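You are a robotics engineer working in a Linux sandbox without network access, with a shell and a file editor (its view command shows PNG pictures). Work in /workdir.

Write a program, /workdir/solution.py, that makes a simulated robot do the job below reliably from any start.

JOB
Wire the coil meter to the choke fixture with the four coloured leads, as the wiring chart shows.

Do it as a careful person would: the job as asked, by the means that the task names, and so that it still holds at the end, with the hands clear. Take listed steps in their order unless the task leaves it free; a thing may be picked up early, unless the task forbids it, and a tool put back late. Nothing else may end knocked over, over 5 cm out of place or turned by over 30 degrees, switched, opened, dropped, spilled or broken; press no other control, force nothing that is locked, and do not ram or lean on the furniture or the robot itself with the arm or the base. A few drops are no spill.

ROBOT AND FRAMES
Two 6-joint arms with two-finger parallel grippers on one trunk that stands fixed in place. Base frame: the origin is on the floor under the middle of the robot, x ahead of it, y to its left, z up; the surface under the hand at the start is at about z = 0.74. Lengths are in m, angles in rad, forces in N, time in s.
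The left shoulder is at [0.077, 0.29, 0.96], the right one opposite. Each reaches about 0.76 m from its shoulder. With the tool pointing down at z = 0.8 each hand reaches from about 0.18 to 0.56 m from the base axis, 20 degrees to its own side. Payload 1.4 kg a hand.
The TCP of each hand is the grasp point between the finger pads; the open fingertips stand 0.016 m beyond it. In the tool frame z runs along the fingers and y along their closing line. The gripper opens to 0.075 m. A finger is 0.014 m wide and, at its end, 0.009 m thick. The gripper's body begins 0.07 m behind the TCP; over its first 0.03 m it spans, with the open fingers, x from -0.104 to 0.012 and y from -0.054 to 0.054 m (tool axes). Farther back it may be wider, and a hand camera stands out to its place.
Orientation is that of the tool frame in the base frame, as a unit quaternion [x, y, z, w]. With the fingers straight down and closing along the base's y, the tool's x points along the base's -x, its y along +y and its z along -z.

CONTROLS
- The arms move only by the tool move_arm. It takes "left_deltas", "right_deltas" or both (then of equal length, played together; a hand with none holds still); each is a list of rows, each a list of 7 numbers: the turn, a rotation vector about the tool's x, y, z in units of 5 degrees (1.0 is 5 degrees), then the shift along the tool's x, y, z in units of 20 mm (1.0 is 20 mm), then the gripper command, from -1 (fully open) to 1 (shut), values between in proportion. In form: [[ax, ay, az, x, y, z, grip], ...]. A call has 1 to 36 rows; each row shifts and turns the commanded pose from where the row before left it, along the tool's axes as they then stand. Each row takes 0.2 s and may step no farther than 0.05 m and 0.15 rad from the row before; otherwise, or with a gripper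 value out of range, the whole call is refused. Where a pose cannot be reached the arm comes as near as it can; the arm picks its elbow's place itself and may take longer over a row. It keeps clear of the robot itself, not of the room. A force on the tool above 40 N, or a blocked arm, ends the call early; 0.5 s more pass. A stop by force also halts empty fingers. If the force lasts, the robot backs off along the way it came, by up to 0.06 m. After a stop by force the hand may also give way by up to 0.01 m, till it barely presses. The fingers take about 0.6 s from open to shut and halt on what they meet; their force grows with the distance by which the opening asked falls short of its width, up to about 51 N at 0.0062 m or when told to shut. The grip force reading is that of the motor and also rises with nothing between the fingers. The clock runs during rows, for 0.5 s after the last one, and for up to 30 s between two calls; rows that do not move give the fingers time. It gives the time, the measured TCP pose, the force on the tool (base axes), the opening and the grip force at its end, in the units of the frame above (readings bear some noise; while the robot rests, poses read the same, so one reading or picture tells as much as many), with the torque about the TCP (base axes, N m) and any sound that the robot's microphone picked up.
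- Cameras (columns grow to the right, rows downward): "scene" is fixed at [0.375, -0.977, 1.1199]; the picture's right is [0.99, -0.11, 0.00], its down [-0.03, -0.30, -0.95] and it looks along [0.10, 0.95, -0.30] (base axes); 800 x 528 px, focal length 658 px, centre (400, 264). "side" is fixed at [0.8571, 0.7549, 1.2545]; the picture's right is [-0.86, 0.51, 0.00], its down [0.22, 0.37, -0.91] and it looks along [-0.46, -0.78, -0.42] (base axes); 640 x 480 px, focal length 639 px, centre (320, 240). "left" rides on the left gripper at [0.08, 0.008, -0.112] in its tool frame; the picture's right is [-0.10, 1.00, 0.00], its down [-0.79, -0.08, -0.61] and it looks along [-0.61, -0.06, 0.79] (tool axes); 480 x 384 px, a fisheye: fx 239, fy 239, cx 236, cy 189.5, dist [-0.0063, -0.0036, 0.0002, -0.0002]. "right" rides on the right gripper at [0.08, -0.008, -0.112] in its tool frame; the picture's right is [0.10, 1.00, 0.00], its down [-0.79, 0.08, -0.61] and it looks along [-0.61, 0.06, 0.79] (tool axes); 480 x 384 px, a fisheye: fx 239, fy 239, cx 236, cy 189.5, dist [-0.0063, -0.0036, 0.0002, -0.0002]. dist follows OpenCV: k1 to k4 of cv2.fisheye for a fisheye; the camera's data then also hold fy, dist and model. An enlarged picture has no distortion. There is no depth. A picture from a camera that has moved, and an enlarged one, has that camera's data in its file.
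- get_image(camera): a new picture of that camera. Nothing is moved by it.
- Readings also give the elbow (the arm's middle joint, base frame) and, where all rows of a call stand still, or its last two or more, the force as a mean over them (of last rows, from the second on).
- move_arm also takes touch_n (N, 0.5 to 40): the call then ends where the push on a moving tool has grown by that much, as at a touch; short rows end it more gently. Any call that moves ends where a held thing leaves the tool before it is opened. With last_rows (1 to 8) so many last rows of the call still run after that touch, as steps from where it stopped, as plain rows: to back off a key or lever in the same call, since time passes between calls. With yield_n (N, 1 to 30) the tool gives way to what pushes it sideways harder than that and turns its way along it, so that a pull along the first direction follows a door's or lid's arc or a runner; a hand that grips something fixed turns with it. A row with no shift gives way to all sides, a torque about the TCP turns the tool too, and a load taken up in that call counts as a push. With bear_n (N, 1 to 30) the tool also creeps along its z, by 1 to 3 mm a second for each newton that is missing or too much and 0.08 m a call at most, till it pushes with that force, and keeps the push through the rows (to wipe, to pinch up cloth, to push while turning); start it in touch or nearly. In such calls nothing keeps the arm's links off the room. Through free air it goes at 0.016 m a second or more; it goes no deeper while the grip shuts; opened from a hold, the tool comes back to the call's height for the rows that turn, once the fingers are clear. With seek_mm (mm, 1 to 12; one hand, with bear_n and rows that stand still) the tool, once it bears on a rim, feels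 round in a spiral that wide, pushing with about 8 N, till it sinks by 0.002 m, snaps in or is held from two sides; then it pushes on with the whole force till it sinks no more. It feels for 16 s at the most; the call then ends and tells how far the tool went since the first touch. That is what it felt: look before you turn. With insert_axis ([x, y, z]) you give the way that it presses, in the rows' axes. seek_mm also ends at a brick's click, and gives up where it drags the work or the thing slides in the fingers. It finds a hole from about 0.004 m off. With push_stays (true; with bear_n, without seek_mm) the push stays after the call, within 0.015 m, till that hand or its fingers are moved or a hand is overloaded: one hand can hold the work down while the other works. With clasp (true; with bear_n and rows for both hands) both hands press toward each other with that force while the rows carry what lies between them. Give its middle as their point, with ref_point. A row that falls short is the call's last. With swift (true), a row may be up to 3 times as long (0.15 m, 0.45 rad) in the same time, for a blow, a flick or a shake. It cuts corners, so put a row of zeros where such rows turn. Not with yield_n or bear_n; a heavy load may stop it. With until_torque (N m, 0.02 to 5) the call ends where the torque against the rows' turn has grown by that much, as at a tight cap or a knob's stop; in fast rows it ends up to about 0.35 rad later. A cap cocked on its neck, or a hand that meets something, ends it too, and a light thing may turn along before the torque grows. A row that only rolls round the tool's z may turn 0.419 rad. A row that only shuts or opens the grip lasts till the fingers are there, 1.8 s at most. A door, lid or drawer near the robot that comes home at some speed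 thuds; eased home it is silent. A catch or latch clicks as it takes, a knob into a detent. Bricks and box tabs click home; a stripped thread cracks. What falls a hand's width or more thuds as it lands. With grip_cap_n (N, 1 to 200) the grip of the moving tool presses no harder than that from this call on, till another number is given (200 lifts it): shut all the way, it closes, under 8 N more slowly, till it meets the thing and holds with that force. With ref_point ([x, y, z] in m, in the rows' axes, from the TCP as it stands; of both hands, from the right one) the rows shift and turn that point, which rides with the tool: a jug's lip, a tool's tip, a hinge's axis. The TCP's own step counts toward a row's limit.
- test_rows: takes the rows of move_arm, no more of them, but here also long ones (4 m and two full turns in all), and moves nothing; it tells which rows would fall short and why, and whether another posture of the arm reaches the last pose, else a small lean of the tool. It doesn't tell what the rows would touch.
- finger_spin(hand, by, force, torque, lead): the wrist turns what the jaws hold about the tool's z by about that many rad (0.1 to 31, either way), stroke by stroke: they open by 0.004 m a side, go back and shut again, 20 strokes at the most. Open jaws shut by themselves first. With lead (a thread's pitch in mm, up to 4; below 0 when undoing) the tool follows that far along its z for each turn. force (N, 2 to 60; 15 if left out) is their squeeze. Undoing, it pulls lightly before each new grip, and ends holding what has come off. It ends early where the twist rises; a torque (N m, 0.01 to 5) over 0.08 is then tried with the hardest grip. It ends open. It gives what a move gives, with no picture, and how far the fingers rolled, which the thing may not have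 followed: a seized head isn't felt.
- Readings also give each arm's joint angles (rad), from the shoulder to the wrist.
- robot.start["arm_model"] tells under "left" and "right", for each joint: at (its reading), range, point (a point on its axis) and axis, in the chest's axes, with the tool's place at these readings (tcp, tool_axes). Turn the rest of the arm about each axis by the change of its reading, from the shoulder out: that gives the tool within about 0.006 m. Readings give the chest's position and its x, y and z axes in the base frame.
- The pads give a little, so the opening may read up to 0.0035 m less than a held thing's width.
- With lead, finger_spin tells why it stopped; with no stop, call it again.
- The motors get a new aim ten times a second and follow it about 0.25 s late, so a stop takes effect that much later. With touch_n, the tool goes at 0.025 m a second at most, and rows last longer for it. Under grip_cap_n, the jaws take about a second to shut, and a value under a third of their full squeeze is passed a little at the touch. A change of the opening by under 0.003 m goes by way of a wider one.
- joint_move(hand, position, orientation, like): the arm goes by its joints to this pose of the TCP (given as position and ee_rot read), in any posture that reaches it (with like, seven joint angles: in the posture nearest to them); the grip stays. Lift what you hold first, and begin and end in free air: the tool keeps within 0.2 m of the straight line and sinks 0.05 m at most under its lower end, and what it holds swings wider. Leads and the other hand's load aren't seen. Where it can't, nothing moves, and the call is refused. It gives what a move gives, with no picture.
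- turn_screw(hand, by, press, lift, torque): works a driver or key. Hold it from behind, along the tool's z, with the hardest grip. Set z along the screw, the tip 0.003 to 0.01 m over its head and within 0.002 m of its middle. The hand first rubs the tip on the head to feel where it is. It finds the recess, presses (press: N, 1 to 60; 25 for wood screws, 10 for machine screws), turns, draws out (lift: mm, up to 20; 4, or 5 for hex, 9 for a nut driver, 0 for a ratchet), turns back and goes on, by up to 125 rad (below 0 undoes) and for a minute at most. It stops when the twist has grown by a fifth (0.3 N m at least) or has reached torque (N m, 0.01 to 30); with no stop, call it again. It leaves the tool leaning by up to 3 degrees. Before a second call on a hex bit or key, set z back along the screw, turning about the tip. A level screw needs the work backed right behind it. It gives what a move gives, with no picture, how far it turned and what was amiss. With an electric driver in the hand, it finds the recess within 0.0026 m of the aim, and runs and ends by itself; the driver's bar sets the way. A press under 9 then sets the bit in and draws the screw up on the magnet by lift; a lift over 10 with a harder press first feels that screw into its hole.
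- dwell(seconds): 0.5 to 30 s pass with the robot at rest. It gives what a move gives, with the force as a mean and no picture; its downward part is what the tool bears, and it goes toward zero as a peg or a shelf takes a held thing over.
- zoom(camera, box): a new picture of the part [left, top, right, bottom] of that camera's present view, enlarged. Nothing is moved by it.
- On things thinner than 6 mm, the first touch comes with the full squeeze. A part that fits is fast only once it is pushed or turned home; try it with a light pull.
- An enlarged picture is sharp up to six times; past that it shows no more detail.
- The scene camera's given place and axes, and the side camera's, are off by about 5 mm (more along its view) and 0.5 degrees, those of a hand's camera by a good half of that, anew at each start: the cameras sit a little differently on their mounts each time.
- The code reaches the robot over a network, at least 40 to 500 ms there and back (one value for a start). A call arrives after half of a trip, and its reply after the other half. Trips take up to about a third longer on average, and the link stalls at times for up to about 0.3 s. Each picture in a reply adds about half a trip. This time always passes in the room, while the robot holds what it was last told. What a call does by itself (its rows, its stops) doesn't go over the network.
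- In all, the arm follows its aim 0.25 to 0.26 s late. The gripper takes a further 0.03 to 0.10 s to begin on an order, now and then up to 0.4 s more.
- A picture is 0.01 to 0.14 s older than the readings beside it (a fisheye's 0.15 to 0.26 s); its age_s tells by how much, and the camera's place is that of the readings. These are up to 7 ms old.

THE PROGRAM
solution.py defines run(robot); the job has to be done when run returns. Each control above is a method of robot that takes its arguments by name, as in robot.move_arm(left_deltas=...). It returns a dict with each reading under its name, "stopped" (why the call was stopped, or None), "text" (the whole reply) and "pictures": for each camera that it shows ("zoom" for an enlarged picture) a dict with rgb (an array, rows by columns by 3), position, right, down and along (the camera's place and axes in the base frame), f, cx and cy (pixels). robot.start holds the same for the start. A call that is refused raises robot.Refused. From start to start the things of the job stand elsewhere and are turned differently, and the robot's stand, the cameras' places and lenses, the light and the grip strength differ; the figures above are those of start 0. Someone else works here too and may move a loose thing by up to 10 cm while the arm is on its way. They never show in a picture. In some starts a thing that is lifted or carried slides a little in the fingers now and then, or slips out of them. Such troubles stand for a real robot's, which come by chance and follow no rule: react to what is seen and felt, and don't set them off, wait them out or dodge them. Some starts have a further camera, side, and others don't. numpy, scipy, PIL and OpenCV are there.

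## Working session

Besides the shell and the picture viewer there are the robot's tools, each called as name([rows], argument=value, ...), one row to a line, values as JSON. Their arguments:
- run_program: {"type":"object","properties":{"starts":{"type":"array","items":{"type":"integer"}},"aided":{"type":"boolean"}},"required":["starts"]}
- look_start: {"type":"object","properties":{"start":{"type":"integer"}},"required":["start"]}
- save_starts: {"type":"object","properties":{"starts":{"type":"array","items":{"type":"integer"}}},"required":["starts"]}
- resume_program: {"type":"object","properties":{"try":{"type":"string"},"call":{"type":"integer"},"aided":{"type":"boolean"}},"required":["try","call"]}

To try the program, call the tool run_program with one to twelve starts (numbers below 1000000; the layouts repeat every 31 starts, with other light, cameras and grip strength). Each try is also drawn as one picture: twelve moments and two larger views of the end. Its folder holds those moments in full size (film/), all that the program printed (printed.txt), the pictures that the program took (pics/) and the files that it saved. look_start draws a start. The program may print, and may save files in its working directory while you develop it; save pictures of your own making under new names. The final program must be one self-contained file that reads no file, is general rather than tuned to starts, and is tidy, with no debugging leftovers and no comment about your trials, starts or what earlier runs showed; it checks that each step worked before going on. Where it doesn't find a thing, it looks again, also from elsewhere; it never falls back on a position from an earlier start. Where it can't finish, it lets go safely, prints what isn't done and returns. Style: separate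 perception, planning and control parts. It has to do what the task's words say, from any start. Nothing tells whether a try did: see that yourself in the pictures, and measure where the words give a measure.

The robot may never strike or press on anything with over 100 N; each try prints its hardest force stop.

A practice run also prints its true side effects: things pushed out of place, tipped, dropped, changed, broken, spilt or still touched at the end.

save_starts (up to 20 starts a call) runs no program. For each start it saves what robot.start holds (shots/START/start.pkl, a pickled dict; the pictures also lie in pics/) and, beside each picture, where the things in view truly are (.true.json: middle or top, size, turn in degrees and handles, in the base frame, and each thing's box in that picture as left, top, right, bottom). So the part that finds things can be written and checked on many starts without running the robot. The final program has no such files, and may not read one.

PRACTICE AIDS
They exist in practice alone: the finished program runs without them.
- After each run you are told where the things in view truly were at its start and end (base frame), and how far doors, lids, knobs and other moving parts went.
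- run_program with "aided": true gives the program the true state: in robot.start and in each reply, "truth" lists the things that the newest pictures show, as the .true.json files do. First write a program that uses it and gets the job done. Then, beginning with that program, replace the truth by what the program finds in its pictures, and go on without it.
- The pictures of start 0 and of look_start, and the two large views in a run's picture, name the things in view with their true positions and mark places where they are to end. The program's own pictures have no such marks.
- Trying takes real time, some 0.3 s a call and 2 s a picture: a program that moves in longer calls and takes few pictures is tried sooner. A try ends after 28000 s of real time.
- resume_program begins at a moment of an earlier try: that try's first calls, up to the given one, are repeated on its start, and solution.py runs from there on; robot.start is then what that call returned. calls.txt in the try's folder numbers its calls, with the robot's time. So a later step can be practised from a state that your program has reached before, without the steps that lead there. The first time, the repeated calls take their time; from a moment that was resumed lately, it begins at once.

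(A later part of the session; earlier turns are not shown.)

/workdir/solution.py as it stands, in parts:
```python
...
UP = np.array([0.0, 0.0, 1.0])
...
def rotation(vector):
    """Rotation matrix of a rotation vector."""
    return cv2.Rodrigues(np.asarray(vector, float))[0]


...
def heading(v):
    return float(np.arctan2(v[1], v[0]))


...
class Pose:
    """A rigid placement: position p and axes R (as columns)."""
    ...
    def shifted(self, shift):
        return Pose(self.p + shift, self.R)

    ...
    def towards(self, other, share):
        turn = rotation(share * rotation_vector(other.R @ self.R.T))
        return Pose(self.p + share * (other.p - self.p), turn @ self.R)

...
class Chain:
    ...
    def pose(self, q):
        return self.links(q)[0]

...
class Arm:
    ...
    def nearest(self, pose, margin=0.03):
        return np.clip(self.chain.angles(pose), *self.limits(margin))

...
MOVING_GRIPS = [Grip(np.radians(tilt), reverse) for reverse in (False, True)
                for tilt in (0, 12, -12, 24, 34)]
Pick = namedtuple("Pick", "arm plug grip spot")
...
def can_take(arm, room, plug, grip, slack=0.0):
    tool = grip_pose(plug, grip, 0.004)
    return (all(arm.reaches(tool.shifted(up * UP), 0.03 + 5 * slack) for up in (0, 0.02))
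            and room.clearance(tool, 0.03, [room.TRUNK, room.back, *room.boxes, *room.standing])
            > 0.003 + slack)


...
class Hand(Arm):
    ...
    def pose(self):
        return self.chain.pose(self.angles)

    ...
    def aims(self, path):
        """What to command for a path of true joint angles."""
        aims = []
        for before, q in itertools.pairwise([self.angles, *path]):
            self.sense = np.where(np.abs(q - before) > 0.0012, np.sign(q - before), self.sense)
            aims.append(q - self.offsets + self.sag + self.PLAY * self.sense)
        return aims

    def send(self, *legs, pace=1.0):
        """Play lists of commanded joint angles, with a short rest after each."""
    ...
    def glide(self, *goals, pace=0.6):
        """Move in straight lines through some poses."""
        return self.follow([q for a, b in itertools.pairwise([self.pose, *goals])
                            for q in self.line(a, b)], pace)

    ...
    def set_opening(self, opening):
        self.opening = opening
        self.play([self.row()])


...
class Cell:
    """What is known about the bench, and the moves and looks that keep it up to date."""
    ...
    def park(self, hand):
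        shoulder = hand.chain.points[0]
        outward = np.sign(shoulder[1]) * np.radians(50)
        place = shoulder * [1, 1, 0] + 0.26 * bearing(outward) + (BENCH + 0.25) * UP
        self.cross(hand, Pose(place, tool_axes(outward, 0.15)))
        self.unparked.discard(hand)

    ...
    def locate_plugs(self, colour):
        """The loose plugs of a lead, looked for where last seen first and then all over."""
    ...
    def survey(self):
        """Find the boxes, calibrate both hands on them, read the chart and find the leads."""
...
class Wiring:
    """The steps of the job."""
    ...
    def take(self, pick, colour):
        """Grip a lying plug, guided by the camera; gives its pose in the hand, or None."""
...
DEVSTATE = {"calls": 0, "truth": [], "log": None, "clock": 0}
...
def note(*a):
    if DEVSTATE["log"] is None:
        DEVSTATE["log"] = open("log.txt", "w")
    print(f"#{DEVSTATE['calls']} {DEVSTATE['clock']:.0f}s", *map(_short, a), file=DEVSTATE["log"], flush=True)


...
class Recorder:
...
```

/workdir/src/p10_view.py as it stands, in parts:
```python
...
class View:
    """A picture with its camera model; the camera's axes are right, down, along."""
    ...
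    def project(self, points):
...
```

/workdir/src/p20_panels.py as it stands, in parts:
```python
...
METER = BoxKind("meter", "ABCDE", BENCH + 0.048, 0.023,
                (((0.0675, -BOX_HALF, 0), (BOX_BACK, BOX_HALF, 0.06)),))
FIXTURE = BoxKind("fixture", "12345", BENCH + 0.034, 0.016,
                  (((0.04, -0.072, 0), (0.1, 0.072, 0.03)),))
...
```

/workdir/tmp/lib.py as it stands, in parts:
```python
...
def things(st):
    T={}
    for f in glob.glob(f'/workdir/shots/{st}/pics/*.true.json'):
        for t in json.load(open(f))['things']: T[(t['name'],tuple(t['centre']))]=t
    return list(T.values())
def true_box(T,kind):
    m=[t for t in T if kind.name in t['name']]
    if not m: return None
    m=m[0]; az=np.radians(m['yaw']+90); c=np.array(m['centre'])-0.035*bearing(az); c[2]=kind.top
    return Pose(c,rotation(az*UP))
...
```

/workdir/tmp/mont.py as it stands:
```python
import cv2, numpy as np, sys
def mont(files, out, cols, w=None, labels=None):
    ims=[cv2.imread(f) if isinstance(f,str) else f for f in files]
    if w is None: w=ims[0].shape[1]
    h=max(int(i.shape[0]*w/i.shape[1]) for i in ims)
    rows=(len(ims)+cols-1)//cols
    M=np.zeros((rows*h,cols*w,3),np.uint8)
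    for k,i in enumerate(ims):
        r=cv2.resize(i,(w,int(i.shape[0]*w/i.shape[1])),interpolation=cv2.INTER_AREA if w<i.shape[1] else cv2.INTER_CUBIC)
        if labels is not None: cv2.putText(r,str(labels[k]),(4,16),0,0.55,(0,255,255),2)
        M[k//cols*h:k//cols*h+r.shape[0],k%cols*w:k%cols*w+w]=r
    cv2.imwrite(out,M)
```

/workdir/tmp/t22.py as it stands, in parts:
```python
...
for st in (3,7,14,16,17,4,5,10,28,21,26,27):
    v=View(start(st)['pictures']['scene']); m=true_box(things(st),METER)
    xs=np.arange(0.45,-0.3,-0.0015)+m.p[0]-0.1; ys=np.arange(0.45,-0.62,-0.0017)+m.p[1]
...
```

View /workdir/tmp/a.png

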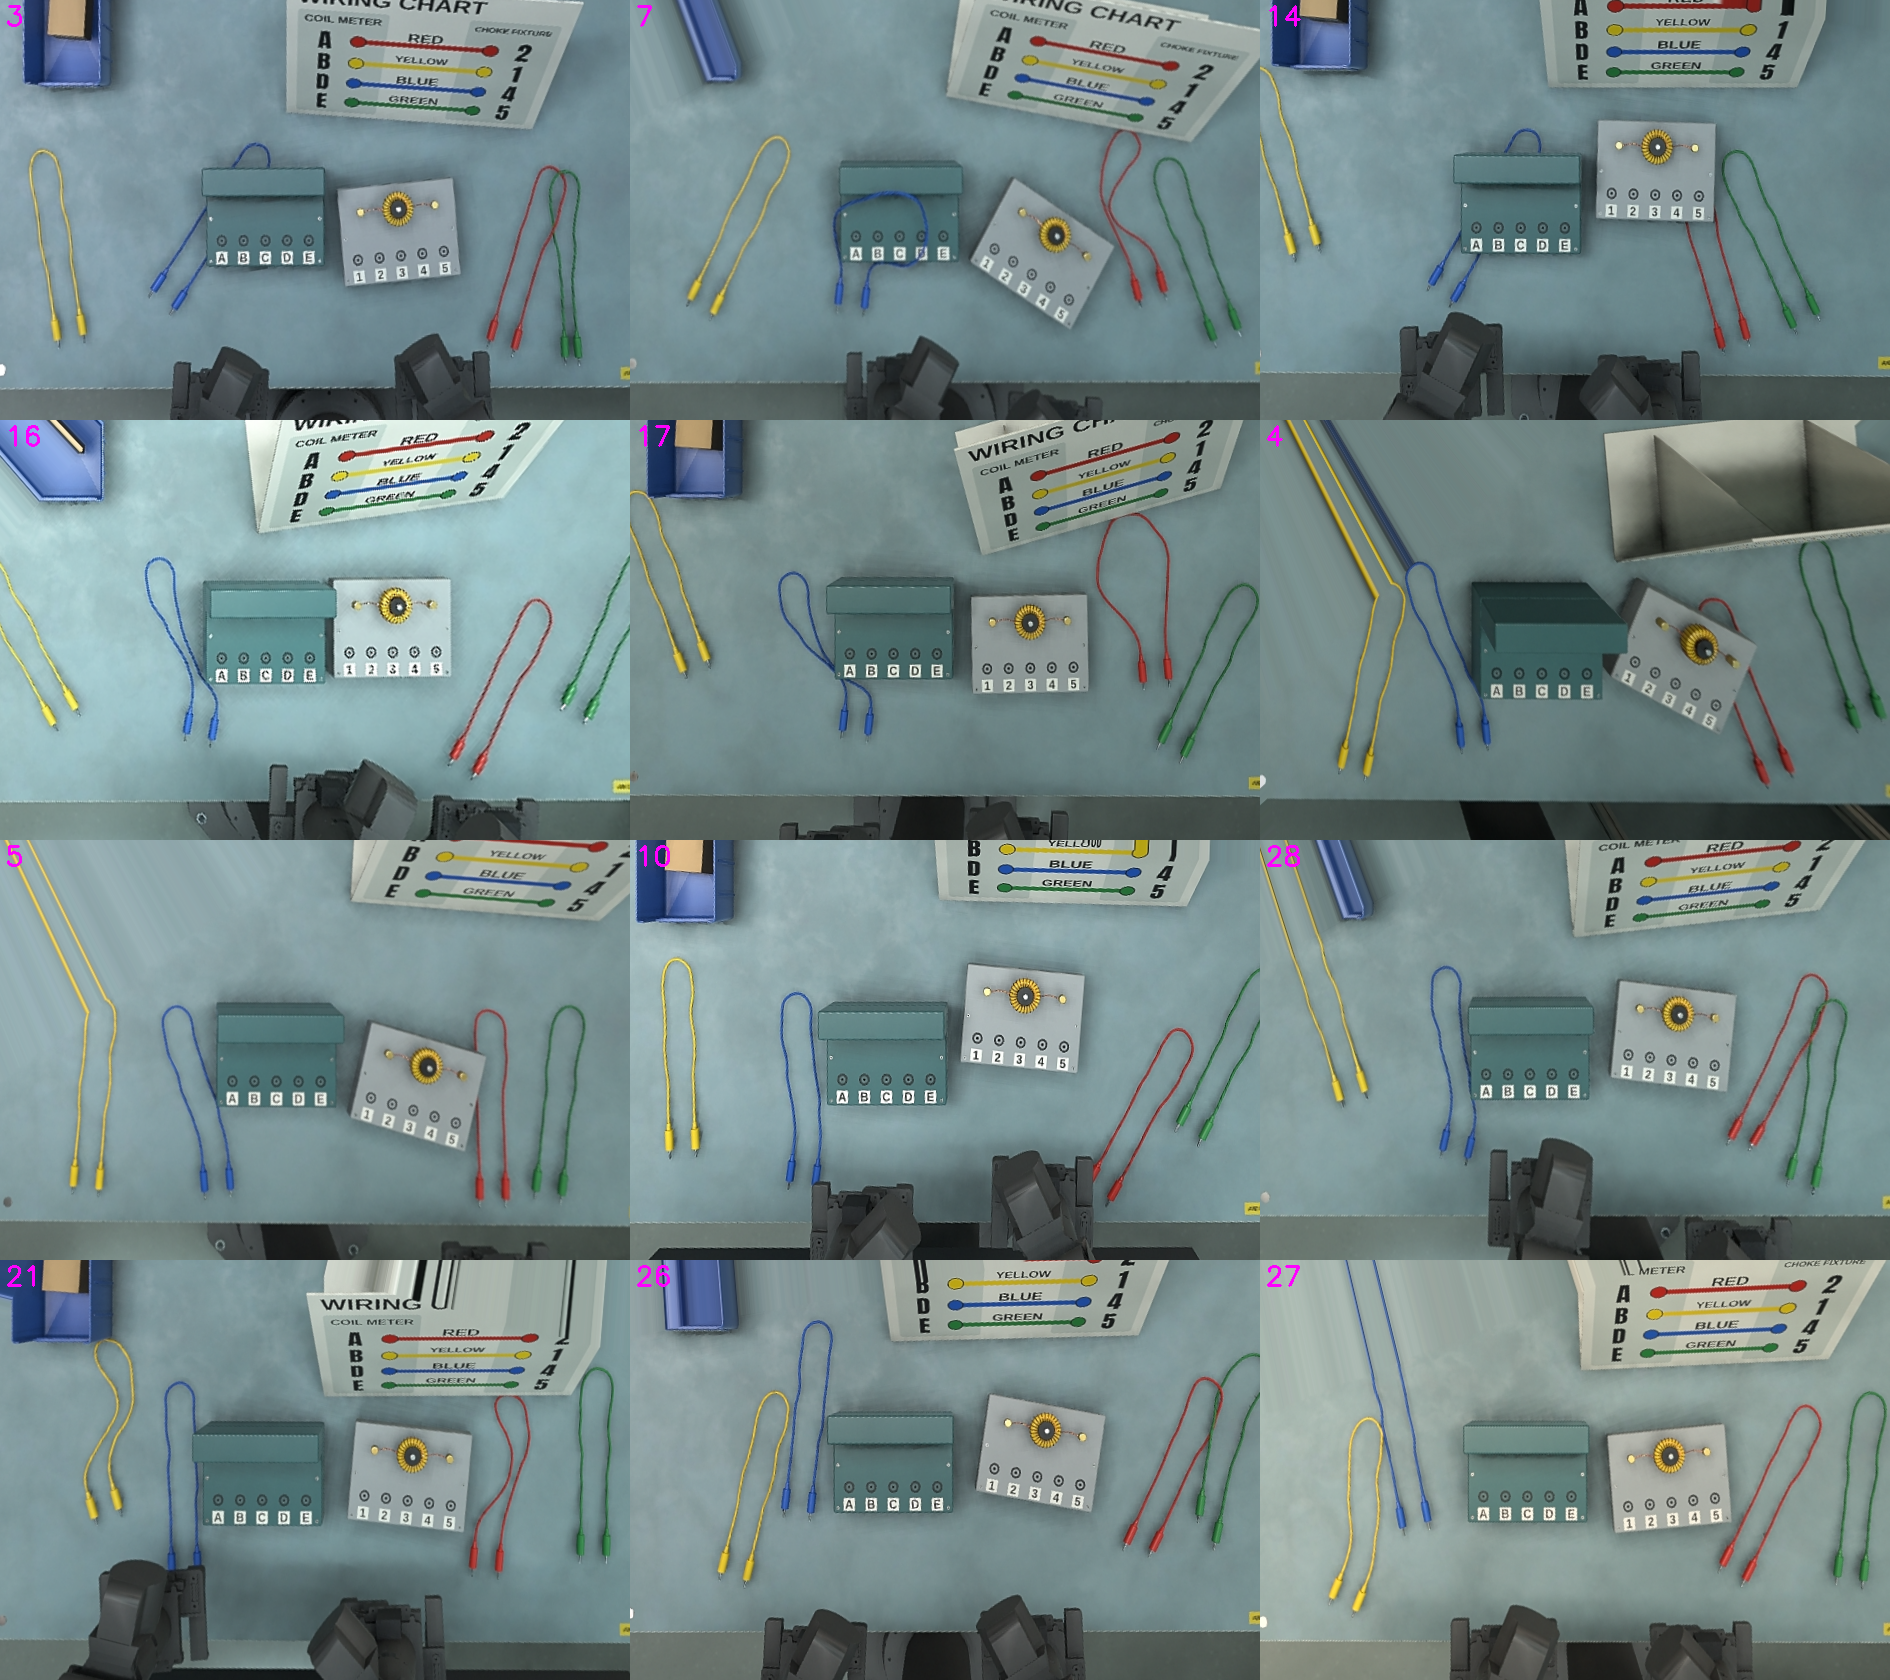

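```bash
cd /workdir; cat tmp/build.py; cat > tmp/exp1.py <<'E'

def run(robot):
    robot = Recorder(robot)
    cell = Cell(robot)
    cell.survey()
    w = Wiring(cell)
    def state(colour):
        robot.get_image(camera="scene")
        return [(t["name"], np.array(t["centre"]), t.get("yaw")) for t in DEVSTATE["truth"] if "meter" in t["name"] or "fixture" in t["name"] or t["name"] == colour + " plug"]
    for colour, hand, sign in (("blue", cell.hands[0], 1), ("red", cell.hands[1], -1)):
        plugs = cell.locate_plugs(colour)
        room = cell.room()
        plugs.sort(key=lambda p: -sign * p.p[1])
        picks = [Pick(hand, p, g, None) for p in plugs for g in MOVING_GRIPS if can_take(hand, room, p, g, 0.002)]
        if not picks:
            continue
        held = w.take(picks[0], colour)
        if held is None:
            continue
        hand.glide(hand.pose.shifted(0.012 * UP))
        start = hand.pose
        note("PULL0", state(colour))
        az = heading(-(start @ held).R[:, 2])
        goal = Pose([0.33, start.p[1] + sign * 0.33, start.p[2] + 0.01], rotation((-sign * 0.9 - az) * UP) @ start.R)
        for k in range(1, 17):
            ok = hand.send(hand.aims([hand.nearest(start.towards(goal, k / 16))]), pace=0.4)
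            note("PULL", k, ok, (start.towards(goal, k / 16).p - hand.pose.p) * 1e3, hand.force, state(colour) if k % 2 == 0 else "")
            if not ok or not hand.holds_plug or np.linalg.norm(start.towards(goal, k / 16).p - hand.pose.p) > 0.09:
                break
        hand.aim = hand.aim
        hand.send([hand.reading + hand.sag], pace=0.4)
        hand.set_opening(0.03)
        hand.glide(hand.pose.shifted(0.04 * UP))
    for hand in list(cell.unparked):
        cell.park(hand)
E
python tmp/build.py; cat tmp/exp1.py >> solution.py
```

```text
import glob,sys,re
final='final' in sys.argv
s=''.join(open(f).read() for f in sorted(glob.glob('/workdir/src/p[0-8]*.py' if final else '/workdir/src/p*.py')))
if final: s=''.join(l for l in s.splitlines(True) if not l.rstrip().endswith('# DEV'))
compile(s,'solution.py','exec')
open('/workdir/solution.py','w').write(s); print(len(s.splitlines()),'lines')
1767 lines
```

run_program(starts=[14,18,3,24], aided=true)

```text
start 14: the program ran to its end; ended at 164 s after 103 calls; force stops 0; side effects: none; picture: runs/014_start14/film.png
truly, at the start (base frame, m): red lead middle [0.434, -0.193, 0.743]; red plug middle [0.283, -0.219, 0.746], turned -72.0 degrees; red plug middle [0.296, -0.261, 0.746], turned -72.0 degrees; yellow lead middle [0.571, 0.536, 0.743]; yellow plug middle [0.419, 0.509, 0.746], turned -72.0 degrees; yellow plug middle [0.433, 0.467, 0.746], turned -72.0 degrees; blue lead middle [0.49, 0.163, 0.743]; blue plug middle [0.373, 0.265, 0.746], turned -123.0 degrees; blue plug middle [0.349, 0.227, 0.746], turned -123.0 degrees; green lead middle [0.458, -0.287, 0.743]; green plug middle [0.313, -0.338, 0.746], turned -62.0 degrees; green plug middle [0.333, -0.377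, 0.746], turned -62.0 degrees; coil meter middle [0.488, 0.115, 0.795], turned -90.0 degrees; choke fixture middle [0.535, -0.106, 0.772], turned -91.0 degrees
truly, at the end (base frame, m): red lead middle [0.401, -0.291, 0.744]; red plug middle [0.278, -0.213, 0.747], turned -65.0 degrees; red plug middle [0.343, -0.525, 0.747], turned -15.0 degrees; yellow lead middle [0.571, 0.536, 0.743]; yellow plug middle [0.419, 0.509, 0.746], turned -72.0 degrees; yellow plug middle [0.433, 0.467, 0.746], turned -72.0 degrees; blue lead middle [0.416, 0.291, 0.743]; blue plug middle [0.346, 0.534, 0.747], turned -169.0 degrees; blue plug middle [0.349, 0.227, 0.747], turned -123.0 degrees; green lead middle [0.457, -0.297, 0.743]; green plug middle [0.305, -0.342, 0.747], turned -70.0 degrees; green plug middle [0.333, -0.377, 0.746], turned -62.0 degrees

start 18: the program ran to its end; ended at 158 s after 103 calls; force stops 0; side effects: none; picture: runs/014_start18/film.png
truly, at the start (base frame, m): red lead middle [0.431, -0.35, 0.743]; red plug middle [0.278, -0.331, 0.746], turned -89.0 degrees; red plug middle [0.279, -0.375, 0.746], turned -89.0 degrees; yellow lead middle [0.457, 0.415, 0.743]; yellow plug middle [0.306, 0.383, 0.746], turned -70.0 degrees; yellow plug middle [0.321, 0.342, 0.746], turned -70.0 degrees; blue lead middle [0.555, 0.183, 0.743]; blue plug middle [0.433, 0.277, 0.746], turned -120.0 degrees; blue plug middle [0.411, 0.24, 0.746], turned -120.0 degrees; green lead middle [0.416, -0.523, 0.743]; green plug middle [0.296, -0.426, 0.746], turned -121.0 degrees; green plug middle [0.274, -0.464, 0.746], turned -121.0 degrees; choke fixture middle [0.471, -0.163, 0.771], turned -103.0 degrees; coil meter middle [0.487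, 0.065, 0.794], turned -90.0 degrees
truly, at the end (base frame, m): red lead middle [0.354, -0.606, 0.669]; red plug middle [0.315, -0.409, 0.747], turned -85.0 degrees; red plug middle [0.36, -0.646, 0.44], turned -82.0 degrees; yellow lead middle [0.455, 0.43, 0.743]; yellow plug middle [0.306, 0.383, 0.746], turned -68.0 degrees; yellow plug middle [0.319, 0.373, 0.746], turned -60.0 degrees; blue lead middle [0.404, 0.53, 0.604]; blue plug middle [0.404, 0.538, 0.338], turned -96.0 degrees; blue plug middle [0.39, 0.39, 0.747], turned -24.0 degrees; green lead middle [0.424, -0.528, 0.743]; green plug middle [0.301, -0.451, 0.747], turned -110.0 degrees; green plug middle [0.276, -0.468, 0.747], turned -117.0 degrees

start 3: the program ran to its end; ended at 158 s after 106 calls; force stops 0; side effects: none; picture: runs/014_start3/film.png
truly, at the start (base frame, m): red lead middle [0.498, -0.34, 0.743]; red plug middle [0.361, -0.268, 0.746], turned -108.0 degrees; red plug middle [0.347, -0.31, 0.746], turned -107.0 degrees; yellow lead middle [0.518, 0.479, 0.743]; yellow plug middle [0.363, 0.473, 0.746], turned -79.0 degrees; yellow plug middle [0.371, 0.43, 0.746], turned -79.0 degrees; blue lead middle [0.544, 0.192, 0.743]; blue plug middle [0.435, 0.301, 0.746], turned -127.0 degrees; blue plug middle [0.408, 0.266, 0.746], turned -127.0 degrees; green lead middle [0.487, -0.396, 0.743]; green plug middle [0.336, -0.393, 0.746], turned -88.0 degrees; green plug middle [0.335, -0.415, 0.746], turned -85.0 degrees; choke fixture middle [0.513, -0.108, 0.771], turned -85.0 degrees; coil meter middle [0.537, 0.115, 0.795], turned -90.0 degrees
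truly, at the end (base frame, m): red lead middle [0.45, -0.542, 0.674]; red plug middle [0.407, -0.34, 0.747], turned 12.0 degrees; red plug middle [0.466, -0.58, 0.451], turned -82.0 degrees; yellow lead middle [0.518, 0.479, 0.743]; yellow plug middle [0.363, 0.472, 0.747], turned -80.0 degrees; yellow plug middle [0.371, 0.43, 0.746], turned -79.0 degrees; blue lead middle [0.443, 0.349, 0.745]; blue plug middle [0.341, 0.592, 0.746], turned -155.0 degrees; blue plug middle [0.408, 0.266, 0.747], turned -127.0 degrees; green lead middle [0.482, -0.435, 0.745]; green plug middle [0.333, -0.399, 0.747], turned -113.0 degrees; green plug middle [0.334, -0.416, 0.746], turned -104.0 degrees

start 24: the program ran to its end; ended at 148 s after 103 calls; force stops 0; side effects: none; picture: runs/014_start24/film.png
truly, at the start (base frame, m): red lead middle [0.48, -0.052, 0.743]; red plug middle [0.326, -0.047, 0.746], turned -84.0 degrees; red plug middle [0.331, -0.09, 0.746], turned -84.0 degrees; yellow lead middle [0.596, 0.418, 0.743]; yellow plug middle [0.491, 0.531, 0.746], turned -129.0 degrees; yellow plug middle [0.464, 0.497, 0.746], turned -129.0 degrees; blue lead middle [0.479, 0.301, 0.769]; blue plug middle [0.349, 0.353, 0.746], turned -104.0 degrees; blue plug middle [0.338, 0.311, 0.746], turned -104.0 degrees; green lead middle [0.464, -0.113, 0.743]; green plug middle [0.325, -0.18, 0.746], turned -56.0 degrees; green plug middle [0.35, -0.216, 0.746], turned -56.0 degrees; choke fixture middle [0.544, -0.023, 0.773], turned -100.0 degrees; coil meter middle [0.538, 0.215, 0.794], turned -90.0 degrees
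truly, at the end (base frame, m): red lead middle [0.428, -0.183, 0.743]; red plug middle [0.305, -0.071, 0.747], turned -77.0 degrees; red plug middle [0.34, -0.407, 0.747], turned -25.0 degrees; yellow lead middle [0.596, 0.418, 0.743]; yellow plug middle [0.491, 0.531, 0.746], turned -129.0 degrees; yellow plug middle [0.464, 0.497, 0.747], turned -129.0 degrees; blue lead middle [0.434, 0.452, 0.744]; blue plug middle [0.338, 0.677, 0.747], turned -174.0 degrees; blue plug middle [0.326, 0.305, 0.747], turned -70.0 degrees; green lead middle [0.445, -0.204, 0.744]; green plug middle [0.421, -0.275, 0.747], turned -9.0 degrees; green plug middle [0.382, -0.4, 0.747], turned -22.0 degrees
```

```bash
cd /workdir; for s in 14 18 3 24; do echo == $s; grep -E "PULL" runs/014_start$s/log.txt | sed 's/choke //; s/coil //; s/ plug//g' | cut -c1-230; done
```

```text
== 14
#34 63s PULL0 ((blue [0.373 0.265 0.756] -123.0) (blue [0.349 0.227 0.747] -123.0) (meter [0.488 0.115 0.795] -90.0) (fixture [0.535 -0.106 0.772] -91.0))
#35 65s PULL 1 True [-4.3 2.0 0.2] [1.200 -0.500 -0.300] 
#37 67s PULL 2 True [-3.4 2.5 0.0] [1.000 -0.800 -1.000] ((blue [0.371 0.304 0.757] -125.0) (blue [0.349 0.227 0.747] -123.0) (meter [0.488 0.115 0.795] -90.0) (fixture [0.535 -0.106 0.772] -91.0))
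#38 69s PULL 3 True [-6.0 4.4 -0.4] [2.0 -1.4 -0.7] 
#40 70s PULL 4 True [-10.7 6.8 -0.9] [3.2 -2.2 -0.8] ((blue [0.372 0.340 0.759] -128.0) (blue [0.349 0.227 0.747] -123.0) (meter [0.488 0.115 0.795] -90.0))
#41 73s PULL 5 True [-18.4 11.7 -2.0] [2.9 -3.8 -1.4] 
#43 74s PULL 6 True [-24.1 14.0 -1.0] [3.5 -3.7 -0.8] ((blue [0.381 0.373 0.760] -131.0) (blue [0.349 0.227 0.747] -123.0) (meter [0.487 0.115 0.795] -90.0))
#44 76s PULL 7 True [-25.0 18.0 0.0] [3.3 -5.3 -2.7] 
#46 78s PULL 8 True [-26.6 18.7 0.4] [2.5 -6.0 -0.9] ((blue [0.378 0.409 0.759] -134.0) (blue [0.349 0.227 0.747] -123.0) (meter [0.488 0.115 0.795] -90.0))
#47 80s PULL 9 True [-27.9 24.2 0.3] [4.4 -5.9 -0.2] 
#49 82s PULL 10 True [-26.4 25.2 0.3] [3.1 -7.7 -0.1] ((blue [0.371 0.443 0.761] -137.0) (blue [0.349 0.227 0.747] -123.0) (meter [0.488 0.115 0.795] -90.0))
#50 84s PULL 11 True [-21.7 27.4 1.6] [4.2 -6.2 -1.0] 
#52 86s PULL 12 True [-20.5 28.6 1.7] [2.9 -7.1 -0.7] ((blue [0.358 0.480 0.760] -139.0) (blue [0.349 0.227 0.747] -123.0) (meter [0.488 0.115 0.795] -90.0))
#53 88s PULL 13 True [-18.4 32.2 3.4] [3.2 -8.2 0.0] 
#55 90s PULL 14 True [-17.3 36.1 4.4] [3.2 -9.3 -0.6] ((blue [0.349 0.513 0.759] -142.0) (blue [0.349 0.227 0.747] -123.0) (meter [0.488 0.115 0.795] -90.0))
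#56 92s PULL 15 True [-17.0 41.4 5.1] [4.0 -9.6 -1.2] 
#58 94s PULL 16 True [-16.9 45.0 7.8] [4.3 -10.4 -1.4] ((blue [0.342 0.544 0.756] -145.0) (blue [0.349 0.227 0.747] -123.0))
#75 122s PULL0 ((red [0.283 -0.219 0.746] -72.0) (red [0.297 -0.262 0.758] -72.0) (fixture [0.535 -0.106 0.772] -91.0) (meter [0.488 0.115 0.795] -90.0))
#76 124s PULL 1 True [-3.6 -1.6 -0.2] [1.4 0.4 -0.7] 
#78 125s PULL 2 True [-6.8 -3.2 0.2] [1.7 0.8 -0.9] ((red [0.283 -0.219 0.747] -72.0) (red [0.307 -0.299 0.759] -69.0) (fixture [0.535 -0.106 0.772] -91.0))
#79 128s PULL 3 True [-10.4 -3.2 -0.4] [2.0 0.5 0.7] 
#81 129s PULL 4 True [-17.5 -5.1 -1.4] [1.7 2.2 -0.1] ((red [0.283 -0.219 0.747] -72.0) (red [0.322 -0.338 0.761] -64.0) (fixture [0.535 -0.106 0.772] -91.0))
#82 131s PULL 5 True [-22.7 -6.8 -2.3] [1.5 2.7 -0.5] 
#84 133s PULL 6 True [-24.1 -7.5 -0.8] [2.8 3.7 -0.7] ((red [0.283 -0.219 0.747] -72.0) (red [0.331 -0.377 0.762] -59.0) (fixture [0.535 -0.106 0.772] -91.0))
#85 135s PULL 7 True [-26.2 -11.6 -0.8] [3.6 5.7 -1.0] 
#87 137s PULL 8 True [-26.9 -13.8 0.3] [4.1 6.3 -0.9] ((red [0.283 -0.219 0.747] -72.0) (red [0.337 -0.412 0.762] -54.0) (fixture [0.535 -0.106 0.772] -91.0))
#88 139s PULL 9 True [-26.7 -19.0 0.5] [4.2 6.1 -0.5] 
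#90 141s PULL 10 True [-25.0 -21.8 -0.6] [3.9 7.0 -0.4] ((red [0.282 -0.219 0.747] -72.0) (red [0.338 -0.444 0.764] -50.0) (fixture [0.535 -0.106 0.772] -91.0))
#91 143s PULL 11 True [-22.6 -26.0 1.1] [4.4 7.5 -1.2] 
#93 145s PULL 12 True [-20.6 -30.3 1.6] [4.6 8.4 -0.9] ((red [0.283 -0.219 0.747] -72.0) (red [0.336 -0.477 0.763] -45.0) (fixture [0.536 -0.107 0.772] -91.0))
#94 147s PULL 13 True [-23.0 -41.6 4.4] [5.2 10.8 -1.3] 
#96 149s PULL 14 True [-21.7 -52.8 6.3] [5.1 11.2 -1.5] ((red [0.285 -0.216 0.747] -65.0) (red [0.340 -0.493 0.759] -40.0) (fixture [0.536 -0.107 0.772] -91.0))
#97 151s PULL 15 True [-19.4 -45.6 5.8] [6.0 8.8 -1.7] 
#99 153s PULL 16 True [-18.5 -54.5 8.6] [5.2 10.5 -0.8] ((red [0.278 -0.212 0.747] -65.0) (red [0.339 -0.533 0.757] -36.0) (fixture [0.524 -0.135 0.772] -88.0))
== 18
#34 61s PULL0 ((blue [0.432 0.279 0.755] -120.0) (blue [0.411 0.239 0.747] -120.0) (meter [0.487 0.065 0.794] -90.0) (fixture [0.471 -0.163 0.771] -103.0))
#35 63s PULL 1 True [0.294 0.621 0.879] [0.800 -0.600 0.800] 
#37 65s PULL 2 True [-0.293 -0.336 1.022] [1.9 -0.7 -0.2] ((blue [0.418 0.319 0.756] -123.0) (blue [0.411 0.239 0.747] -120.0) (meter [0.487 0.065 0.794] -90.0))
#38 67s PULL 3 True [0.650 0.112 0.125] [0.800 0.200 -0.500] 
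#40 69s PULL 4 True [-0.3 1.9 0.8] [1.000 0.800 -0.700] ((blue [0.403 0.358 0.757] -125.0) (blue [0.411 0.239 0.747] -120.0) (meter [0.487 0.065 0.794] -90.0))
#41 71s PULL 5 True [-1.076 1.298 0.429] [3.4 -0.5 -0.7] 
#43 73s PULL 6 True [-1.037 1.020 0.929] [1.100 0.500 -0.500] ((blue [0.390 0.400 0.758] -128.0) (blue [0.411 0.239 0.747] -120.0) (meter [0.487 0.065 0.794] -90.0))
#44 75s PULL 7 True [-1.078 -0.192 0.672] [-0.100 0.100 -0.700] 
#46 76s PULL 8 True [-0.491 0.596 -0.158] [0.400 -0.600 -0.500] ((blue [0.375 0.441 0.760] -131.0) (blue [0.411 0.239 0.747] -120.0) (meter [0.487 0.065 0.794] -90.0))
#47 79s PULL 9 True [-0.816 1.220 -0.367] [2.2 0.0 -1.3] 
#49 80s PULL 10 True [-1.1 3.2 -0.2] [0.3 -1.7 -0.7] ((blue [0.362 0.480 0.762] -133.0) (blue [0.411 0.239 0.747] -120.0) (meter [0.487 0.065 0.794] -90.0))
#50 82s PULL 11 True [-5.3 6.4 0.4] [1.3 -1.8 0.0] 
#52 84s PULL 12 True [-12.6 14.0 0.2] [2.1 -5.0 -0.6] ((blue [0.360 0.509 0.762] -137.0) (blue [0.411 0.239 0.747] -120.0))
#53 86s PULL 13 True [-3.5 3.3 -0.4] [2.6 0.6 -0.9] 
#55 88s PULL 14 True [-1.4 0.8 -1.3] [0.100 -0.400 0.100] ((blue [0.333 0.564 0.765] -138.0) (blue [0.378 0.251 0.747] -92.0))
#56 90s PULL 15 True [-1.7 1.2 -1.6] [-1.1 -1.4 0.1] 
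#58 92s PULL 16 True [-1.280 0.332 -1.176] [-0.500 -0.900 0.300] ((blue [0.318 0.606 0.765] -141.0) (blue [0.377 0.253 0.747] -77.0))
#75 117s PULL0 ((red [0.278 -0.331 0.746] -89.0) (red [0.281 -0.379 0.757] -89.0) (fixture [0.471 -0.163 0.771] -103.0))
#76 120s PULL 1 True [1.072 0.536 0.541] [-0.400 -0.300 0.400] 
#78 121s PULL 2 True [3.3 -3.0 -1.4] [-1.2 0.6 2.3] ((red [0.278 -0.331 0.746] -89.0) (red [0.284 -0.416 0.759] -83.0) (fixture [0.471 -0.163 0.771] -103.0))
#79 123s PULL 3 True [4.1 -1.0 -0.7] [-0.500 1.000 0.100] 
#81 125s PULL 4 True [4.1 -2.9 -0.3] [-1.4 1.1 0.8] ((red [0.278 -0.331 0.746] -89.0) (red [0.290 -0.457 0.759] -77.0) (fixture [0.471 -0.163 0.771] -103.0))
#82 127s PULL 5 True [1.9 -0.6 -0.2] [-0.100 -0.100 0.200] 
#84 129s PULL 6 True [1.5 -0.4 0.2] [-0.300 0.600 0.500] ((red [0.278 -0.331 0.747] -89.0) (red [0.300 -0.500 0.760] -70.0) (fixture [0.471 -0.163 0.771] -103.0))
#85 131s PULL 7 True [2.2 -1.1 1.3] [-0.400 0.900 0.400] 
#87 133s PULL 8 True [2.0 -0.8 0.5] [-3.2 2.0 1.1] ((red [0.278 -0.331 0.747] -89.0) (red [0.307 -0.541 0.761] -64.0) (fixture [0.471 -0.163 0.771] -103.0))
#88 135s PULL 9 True [3.1 -0.4 0.1] [-0.400 1.200 0.600] 
#90 137s PULL 10 True [3.4 -1.4 0.4] [-0.700 1.100 -0.400] ((red [0.277 -0.330 0.747] -97.0) (red [0.312 -0.581 0.761] -58.0) (fixture [0.471 -0.163 0.771] -103.0))
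#91 139s PULL 11 True [2.6 -0.8 -0.6] [-0.800 1.200 -0.100] 
#93 140s PULL 12 True [3.1 -0.0 -1.0] [-0.8 1.6 0.7] ((red [0.277 -0.330 0.747] -103.0) (red [0.319 -0.624 0.763] -51.0))
#94 142s PULL 13 True [2.7 0.5 -0.6] [-0.200 0.700 -0.600] 
#96 144s PULL 14 True [1.3 0.3 -1.5] [-0.6 1.3 0.2] ((red [0.277 -0.330 0.747] -108.0) (red [0.328 -0.665 0.765] -45.0))
#97 146s PULL 15 True [1.298 -0.967 -0.583] [-1.6 0.3 0.0] 
#99 148s PULL 16 True [1.6 -0.7 -0.2] [-0.8 1.8 -0.3] ((red [0.277 -0.330 0.747] -121.0) (red [0.335 -0.706 0.764] -39.0))
== 3
#37 64s PULL0 ((blue [0.436 0.302 0.755] -128.0) (blue [0.408 0.266 0.747] -127.0) (meter [0.537 0.115 0.795] -90.0) (fixture [0.513 -0.108 0.771] -85.0))
#38 66s PULL 1 True [-3.1 1.3 -1.3] [1.200 -1.100 0.100] 
#40 67s PULL 2 True [-5.8 2.7 -1.8] [1.5 -1.2 -1.0] ((blue [0.429 0.339 0.757] -129.0) (blue [0.408 0.266 0.747] -127.0) (meter [0.537 0.115 0.795] -90.0))
#41 70s PULL 3 True [-10.2 3.8 -1.3] [1.0 -2.9 -1.6] 
#43 71s PULL 4 True [-15.4 11.0 -0.8] [3.7 -3.2 -1.0] ((blue [0.426 0.371 0.758] -132.0) (blue [0.408 0.266 0.747] -127.0) (meter [0.537 0.115 0.795] -90.0))
#44 73s PULL 5 True [-25.0 16.3 -1.9] [5.1 -4.8 -1.6] 
#46 74s PULL 6 True [-28.5 21.3 -1.0] [5.0 -6.2 -1.8] ((blue [0.426 0.401 0.760] -134.0) (blue [0.408 0.266 0.747] -127.0) (meter [0.537 0.115 0.795] -90.0))
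#47 76s PULL 7 True [-32.5 22.6 -1.3] [4.7 -5.1 -1.2] 
#49 78s PULL 8 True [-28.3 23.3 -0.5] [5.0 -5.0 -0.6] ((blue [0.412 0.439 0.760] -136.0) (blue [0.408 0.266 0.747] -127.0) (meter [0.537 0.115 0.795] -90.0))
#50 80s PULL 9 True [-22.8 22.5 0.5] [3.4 -4.8 -0.6] 
#52 82s PULL 10 True [-22.4 22.7 -0.3] [5.4 -4.6 -1.2] ((blue [0.392 0.481 0.761] -138.0) (blue [0.408 0.266 0.747] -127.0) (meter [0.537 0.115 0.794] -90.0))
#53 84s PULL 11 True [-18.7 23.3 0.3] [2.8 -6.0 -0.3] 
#55 85s PULL 12 True [-16.4 24.2 2.1] [2.4 -6.2 -1.0] ((blue [0.371 0.521 0.760] -139.0) (blue [0.408 0.266 0.747] -127.0) (meter [0.537 0.115 0.794] -90.0))
#56 87s PULL 13 True [-14.4 23.7 2.4] [1.9 -5.9 -0.4] 
#58 89s PULL 14 True [-13.1 25.0 2.2] [2.4 -5.1 -0.7] ((blue [0.354 0.561 0.760] -141.0) (blue [0.408 0.266 0.747] -127.0))
#59 90s PULL 15 True [-12.0 27.4 3.3] [2.9 -6.2 0.8] 
#61 92s PULL 16 True [-11.8 27.8 4.4] [1.4 -8.1 -0.2] ((blue [0.339 0.599 0.758] -143.0) (blue [0.408 0.266 0.747] -127.0))
#78 118s PULL0 ((red [0.361 -0.268 0.746] -108.0) (red [0.345 -0.312 0.756] -108.0) (fixture [0.513 -0.108 0.771] -85.0))
#79 120s PULL 1 True [0.613 -0.409 -0.882] [-0.100 0.000 -0.400] 
#81 122s PULL 2 True [0.849 -0.633 -0.805] [-0.600 0.300 -0.100] ((red [0.361 -0.269 0.746] -108.0) (red [0.342 -0.351 0.758] -100.0) (fixture [0.513 -0.108 0.771] -85.0))
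#82 124s PULL 3 True [-0.2 -0.1 -1.3] [0.400 0.600 -0.200] 
#84 126s PULL 4 True [-0.3 0.1 -1.8] [-0.900 0.100 -1.200] ((red [0.361 -0.269 0.747] -108.0) (red [0.341 -0.392 0.760] -91.0) (fixture [0.513 -0.108 0.771] -85.0))
#85 128s PULL 5 True [0.361 -0.218 -1.280] [-0.500 0.700 -0.300] 
#87 129s PULL 6 True [0.8 -0.4 -2.3] [0.700 0.400 0.400] ((red [0.361 -0.268 0.747] -108.0) (red [0.338 -0.433 0.762] -82.0) (fixture [0.513 -0.108 0.771] -85.0))
#88 132s PULL 7 True [-1.3 -0.5 -2.2] [0.0 0.0 -1.9] 
#90 133s PULL 8 True [-2.1 0.5 -2.4] [-0.200 -0.400 -0.700] ((red [0.361 -0.268 0.747] -108.0) (red [0.338 -0.474 0.762] -74.0) (fixture [0.513 -0.108 0.771] -85.0))
#91 136s PULL 9 True [-1.2 0.6 -2.4] [0.500 -0.300 -0.100] 
#93 137s PULL 10 True [-0.9 0.6 -1.4] [0.100 0.100 -0.500] ((red [0.361 -0.268 0.747] -108.0) (red [0.335 -0.514 0.762] -65.0) (fixture [0.513 -0.108 0.771] -85.0))
#94 139s PULL 11 True [-1.6 0.3 -3.1] [-1.4 1.3 0.0] 
#96 141s PULL 12 True [-0.8 -0.0 -2.2] [-2.1 1.8 0.9] ((red [0.361 -0.268 0.747] -108.0) (red [0.333 -0.555 0.764] -57.0))
#97 143s PULL 13 True [-1.0 -0.0 -2.0] [2.3 -0.6 -0.3] 
#99 145s PULL 14 True [-0.7 -0.2 -2.8] [-0.400 0.700 -0.600] ((red [0.361 -0.268 0.747] -109.0) (red [0.331 -0.595 0.765] -48.0))
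#100 147s PULL 15 True [-0.8 -0.9 -2.3] [-0.400 0.500 -0.200] 
#102 149s PULL 16 True [-1.1 0.6 -3.8] [-0.2 1.5 0.0] ((red [0.361 -0.268 0.747] -114.0) (red [0.329 -0.637 0.767] -39.0))
== 24
#34 58s PULL0 ((blue [0.348 0.355 0.756] -104.0) (blue [0.338 0.311 0.747] -104.0) (meter [0.538 0.215 0.794] -90.0) (fixture [0.544 -0.023 0.773] -100.0))
#35 60s PULL 1 True [0.358 -0.253 -1.263] [0.100 -0.500 0.200] 
#37 62s PULL 2 True [-1.3 -0.4 -0.8] [0.300 0.300 0.200] ((blue [0.349 0.394 0.758] -108.0) (blue [0.338 0.311 0.747] -104.0) (meter [0.538 0.215 0.794] -90.0))
#38 64s PULL 3 True [-0.7 0.4 -2.2] [0.900 0.300 1.200] 
#40 65s PULL 4 True [0.5 1.0 -1.3] [-0.200 -0.100 -0.700] ((blue [0.346 0.434 0.759] -113.0) (blue [0.338 0.311 0.747] -104.0) (meter [0.538 0.215 0.794] -90.0))
#41 67s PULL 5 True [0.206 0.833 -1.205] [-0.700 -0.800 0.000] 
#43 69s PULL 6 True [-0.5 1.2 -1.4] [-3.6 -1.9 0.7] ((blue [0.345 0.476 0.760] -118.0) (blue [0.339 0.311 0.747] -104.0) (meter [0.538 0.215 0.794] -90.0))
#44 71s PULL 7 True [-0.2 -0.4 -1.4] [-1.3 -0.9 0.2] 
#46 72s PULL 8 True [0.334 -0.115 -0.478] [-1.100 -0.400 0.000] ((blue [0.343 0.517 0.760] -122.0) (blue [0.339 0.312 0.747] -104.0) (meter [0.538 0.215 0.794] -90.0))
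#47 74s PULL 9 True [1.0 0.1 -1.4] [-0.200 -0.500 0.700] 
#49 76s PULL 10 True [0.1 -0.5 -1.6] [-0.500 -1.100 -0.100] ((blue [0.342 0.559 0.762] -126.0) (blue [0.337 0.313 0.747] -99.0) (meter [0.538 0.215 0.794] -90.0))
#50 78s PULL 11 True [-0.2 0.3 -1.3] [-1.1 -1.6 0.9] 
#52 79s PULL 12 True [-0.225 0.977 -1.073] [-0.600 -0.600 0.500] ((blue [0.341 0.599 0.762] -131.0) (blue [0.332 0.312 0.747] -90.0) (meter [0.538 0.215 0.794] -90.0))
#53 81s PULL 13 True [0.6 1.0 -1.4] [-1.5 -1.9 0.1] 
#55 83s PULL 14 True [0.4 0.8 -1.6] [-1.7 -1.0 0.5] ((blue [0.339 0.640 0.763] -136.0) (blue [0.327 0.304 0.747] -70.0))
#56 84s PULL 15 True [0.5 1.4 -1.8] [-0.4 -1.5 0.3] 
#58 86s PULL 16 True [0.3 1.1 -1.6] [-1.5 -4.0 0.4] ((blue [0.338 0.682 0.763] -140.0) (blue [0.326 0.304 0.747] -70.0))
#75 112s PULL0 ((red [0.326 -0.047 0.746] -84.0) (red [0.331 -0.089 0.754] -84.0) (fixture [0.544 -0.023 0.773] -100.0) (meter [0.538 0.215 0.794] -90.0))
#76 114s PULL 1 True [-3.4 -2.1 -1.8] [0.800 1.200 -0.400] 
#78 115s PULL 2 True [-8.3 -3.8 -1.9] [2.3 1.3 -0.7] ((red [0.326 -0.047 0.746] -84.0) (red [0.341 -0.126 0.757] -78.0) (fixture [0.544 -0.023 0.773] -100.0) (meter [0.538 0.215 0.794] -90.0))
#79 117s PULL 3 True [-14.3 -8.4 -2.4] [1.4 1.6 -0.9] 
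#81 119s PULL 4 True [-21.8 -13.4 -2.5] [3.0 4.0 0.2] ((red [0.326 -0.047 0.747] -84.0) (red [0.356 -0.155 0.759] -73.0) (fixture [0.544 -0.023 0.773] -100.0) (meter [0.538 0.215 0.794] -90.0))
#82 120s PULL 5 True [-32.1 -18.6 -3.5] [4.5 3.5 -2.4] 
#84 122s PULL 6 True [-38.4 -27.3 -3.8] [4.6 6.7 -2.7] ((red [0.326 -0.047 0.747] -84.0) (red [0.375 -0.181 0.762] -67.0) (fixture [0.545 -0.023 0.774] -100.0) (meter [0.538 0.215 0.794] -90.0))
#85 124s PULL 7 True [-44.3 -32.1 -3.6] [6.2 8.0 -2.6] 
#87 126s PULL 8 True [-46.9 -34.2 -2.8] [5.9 7.3 -3.0] ((red [0.326 -0.047 0.747] -84.0) (red [0.385 -0.214 0.763] -61.0) (fixture [0.549 -0.029 0.774] -96.0))
#88 127s PULL 9 True [-47.4 -29.0 -4.7] [6.0 5.8 -1.7] 
#90 129s PULL 10 True [-49.7 -29.1 -3.6] [6.6 7.8 -2.6] ((red [0.316 -0.049 0.747] -80.0) (red [0.389 -0.260 0.764] -55.0) (fixture [0.537 -0.036 0.773] -103.0))
#91 131s PULL 11 True [-48.1 -31.7 -1.9] [7.7 8.0 -3.3] 
#93 132s PULL 12 True [-34.6 -26.3 0.4] [5.4 5.5 -1.7] ((red [0.300 -0.046 0.747] -70.0) (red [0.374 -0.304 0.761] -49.0) (fixture [0.525 -0.046 0.773] -109.0))
#94 134s PULL 13 True [-20.7 -17.7 1.3] [3.4 3.8 -0.6] 
#96 136s PULL 14 True [0.5 -2.9 -0.6] [1.3 0.2 0.4] ((red [0.306 -0.077 0.747] -57.0) (red [0.337 -0.371 0.763] -44.0) (fixture [0.526 -0.046 0.773] -109.0))
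#97 138s PULL 15 True [0.2 -0.9 -2.0] [-0.700 1.100 -0.400] 
#99 139s PULL 16 True [0.1 -1.5 -1.5] [-0.300 0.400 -0.400] ((red [0.306 -0.072 0.747] -77.0) (red [0.339 -0.414 0.765] -38.0) (fixture [0.526 -0.046 0.773] -109.0))
```

View /workdir/runs/014_start14/film.png

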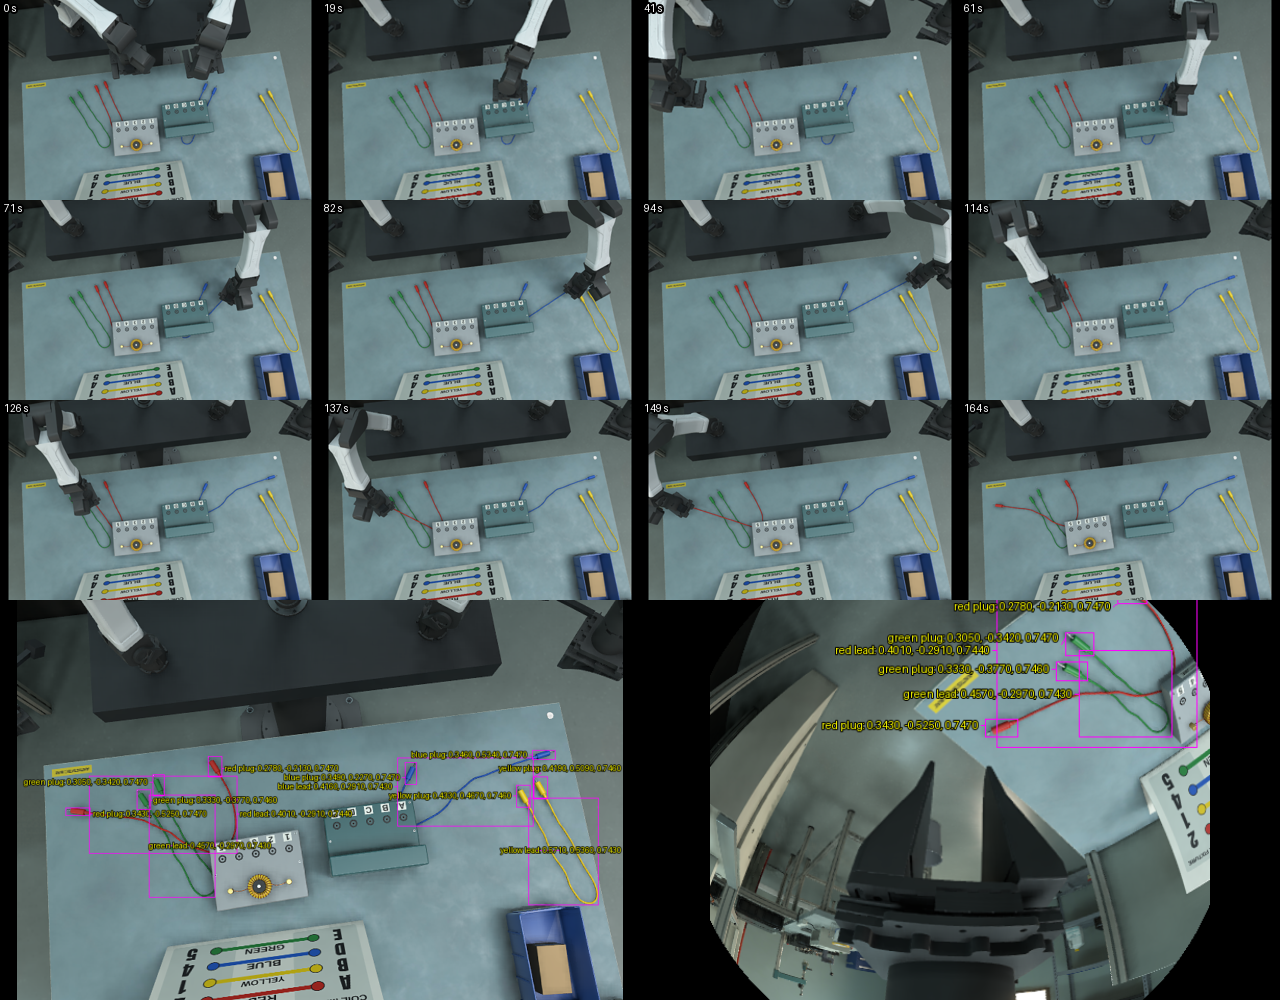

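```bash
cd /workdir/tmp; cat > t23.py <<'E'
from lib import *
T=[]
for st in (0,1,2,6,8,9,11,12,13,15,18,19,20,22,23,24,25,29,30):
    P=start(st)['pictures']; m=true_box(things(st),METER); f=true_box(things(st),FIXTURE)
    row=[]
    for cam in ('scene','side'):
        v=View(P[cam]); c=(m.p+f.p)/2+[0,0,-.03]
        pts=v.project(np.array([c+[x,y,0] for x in(-.16,.16) for y in(-.33,.33)])); lo=pts.min(0); hi=pts.max(0); mid=(lo+hi)/2; w=max(hi[0]-lo[0],200)
        k=470/w; M=np.array([[k,0,235-k*mid[0]],[0,k,110-k*mid[1]]])
        row.append(cv2.warpAffine(v.rgb[:,:,::-1].clip(0,255).astype(np.uint8),M,(470,220),flags=cv2.INTER_CUBIC))
    im=np.hstack(row); cv2.putText(im,str(st),(5,25),0,.9,(255,0,255),2); T.append(im)
mont(T[:10],'a.png',2); mont(T[10:],'b.png',2)
E
python t23.py
```

```text
(no output)
```

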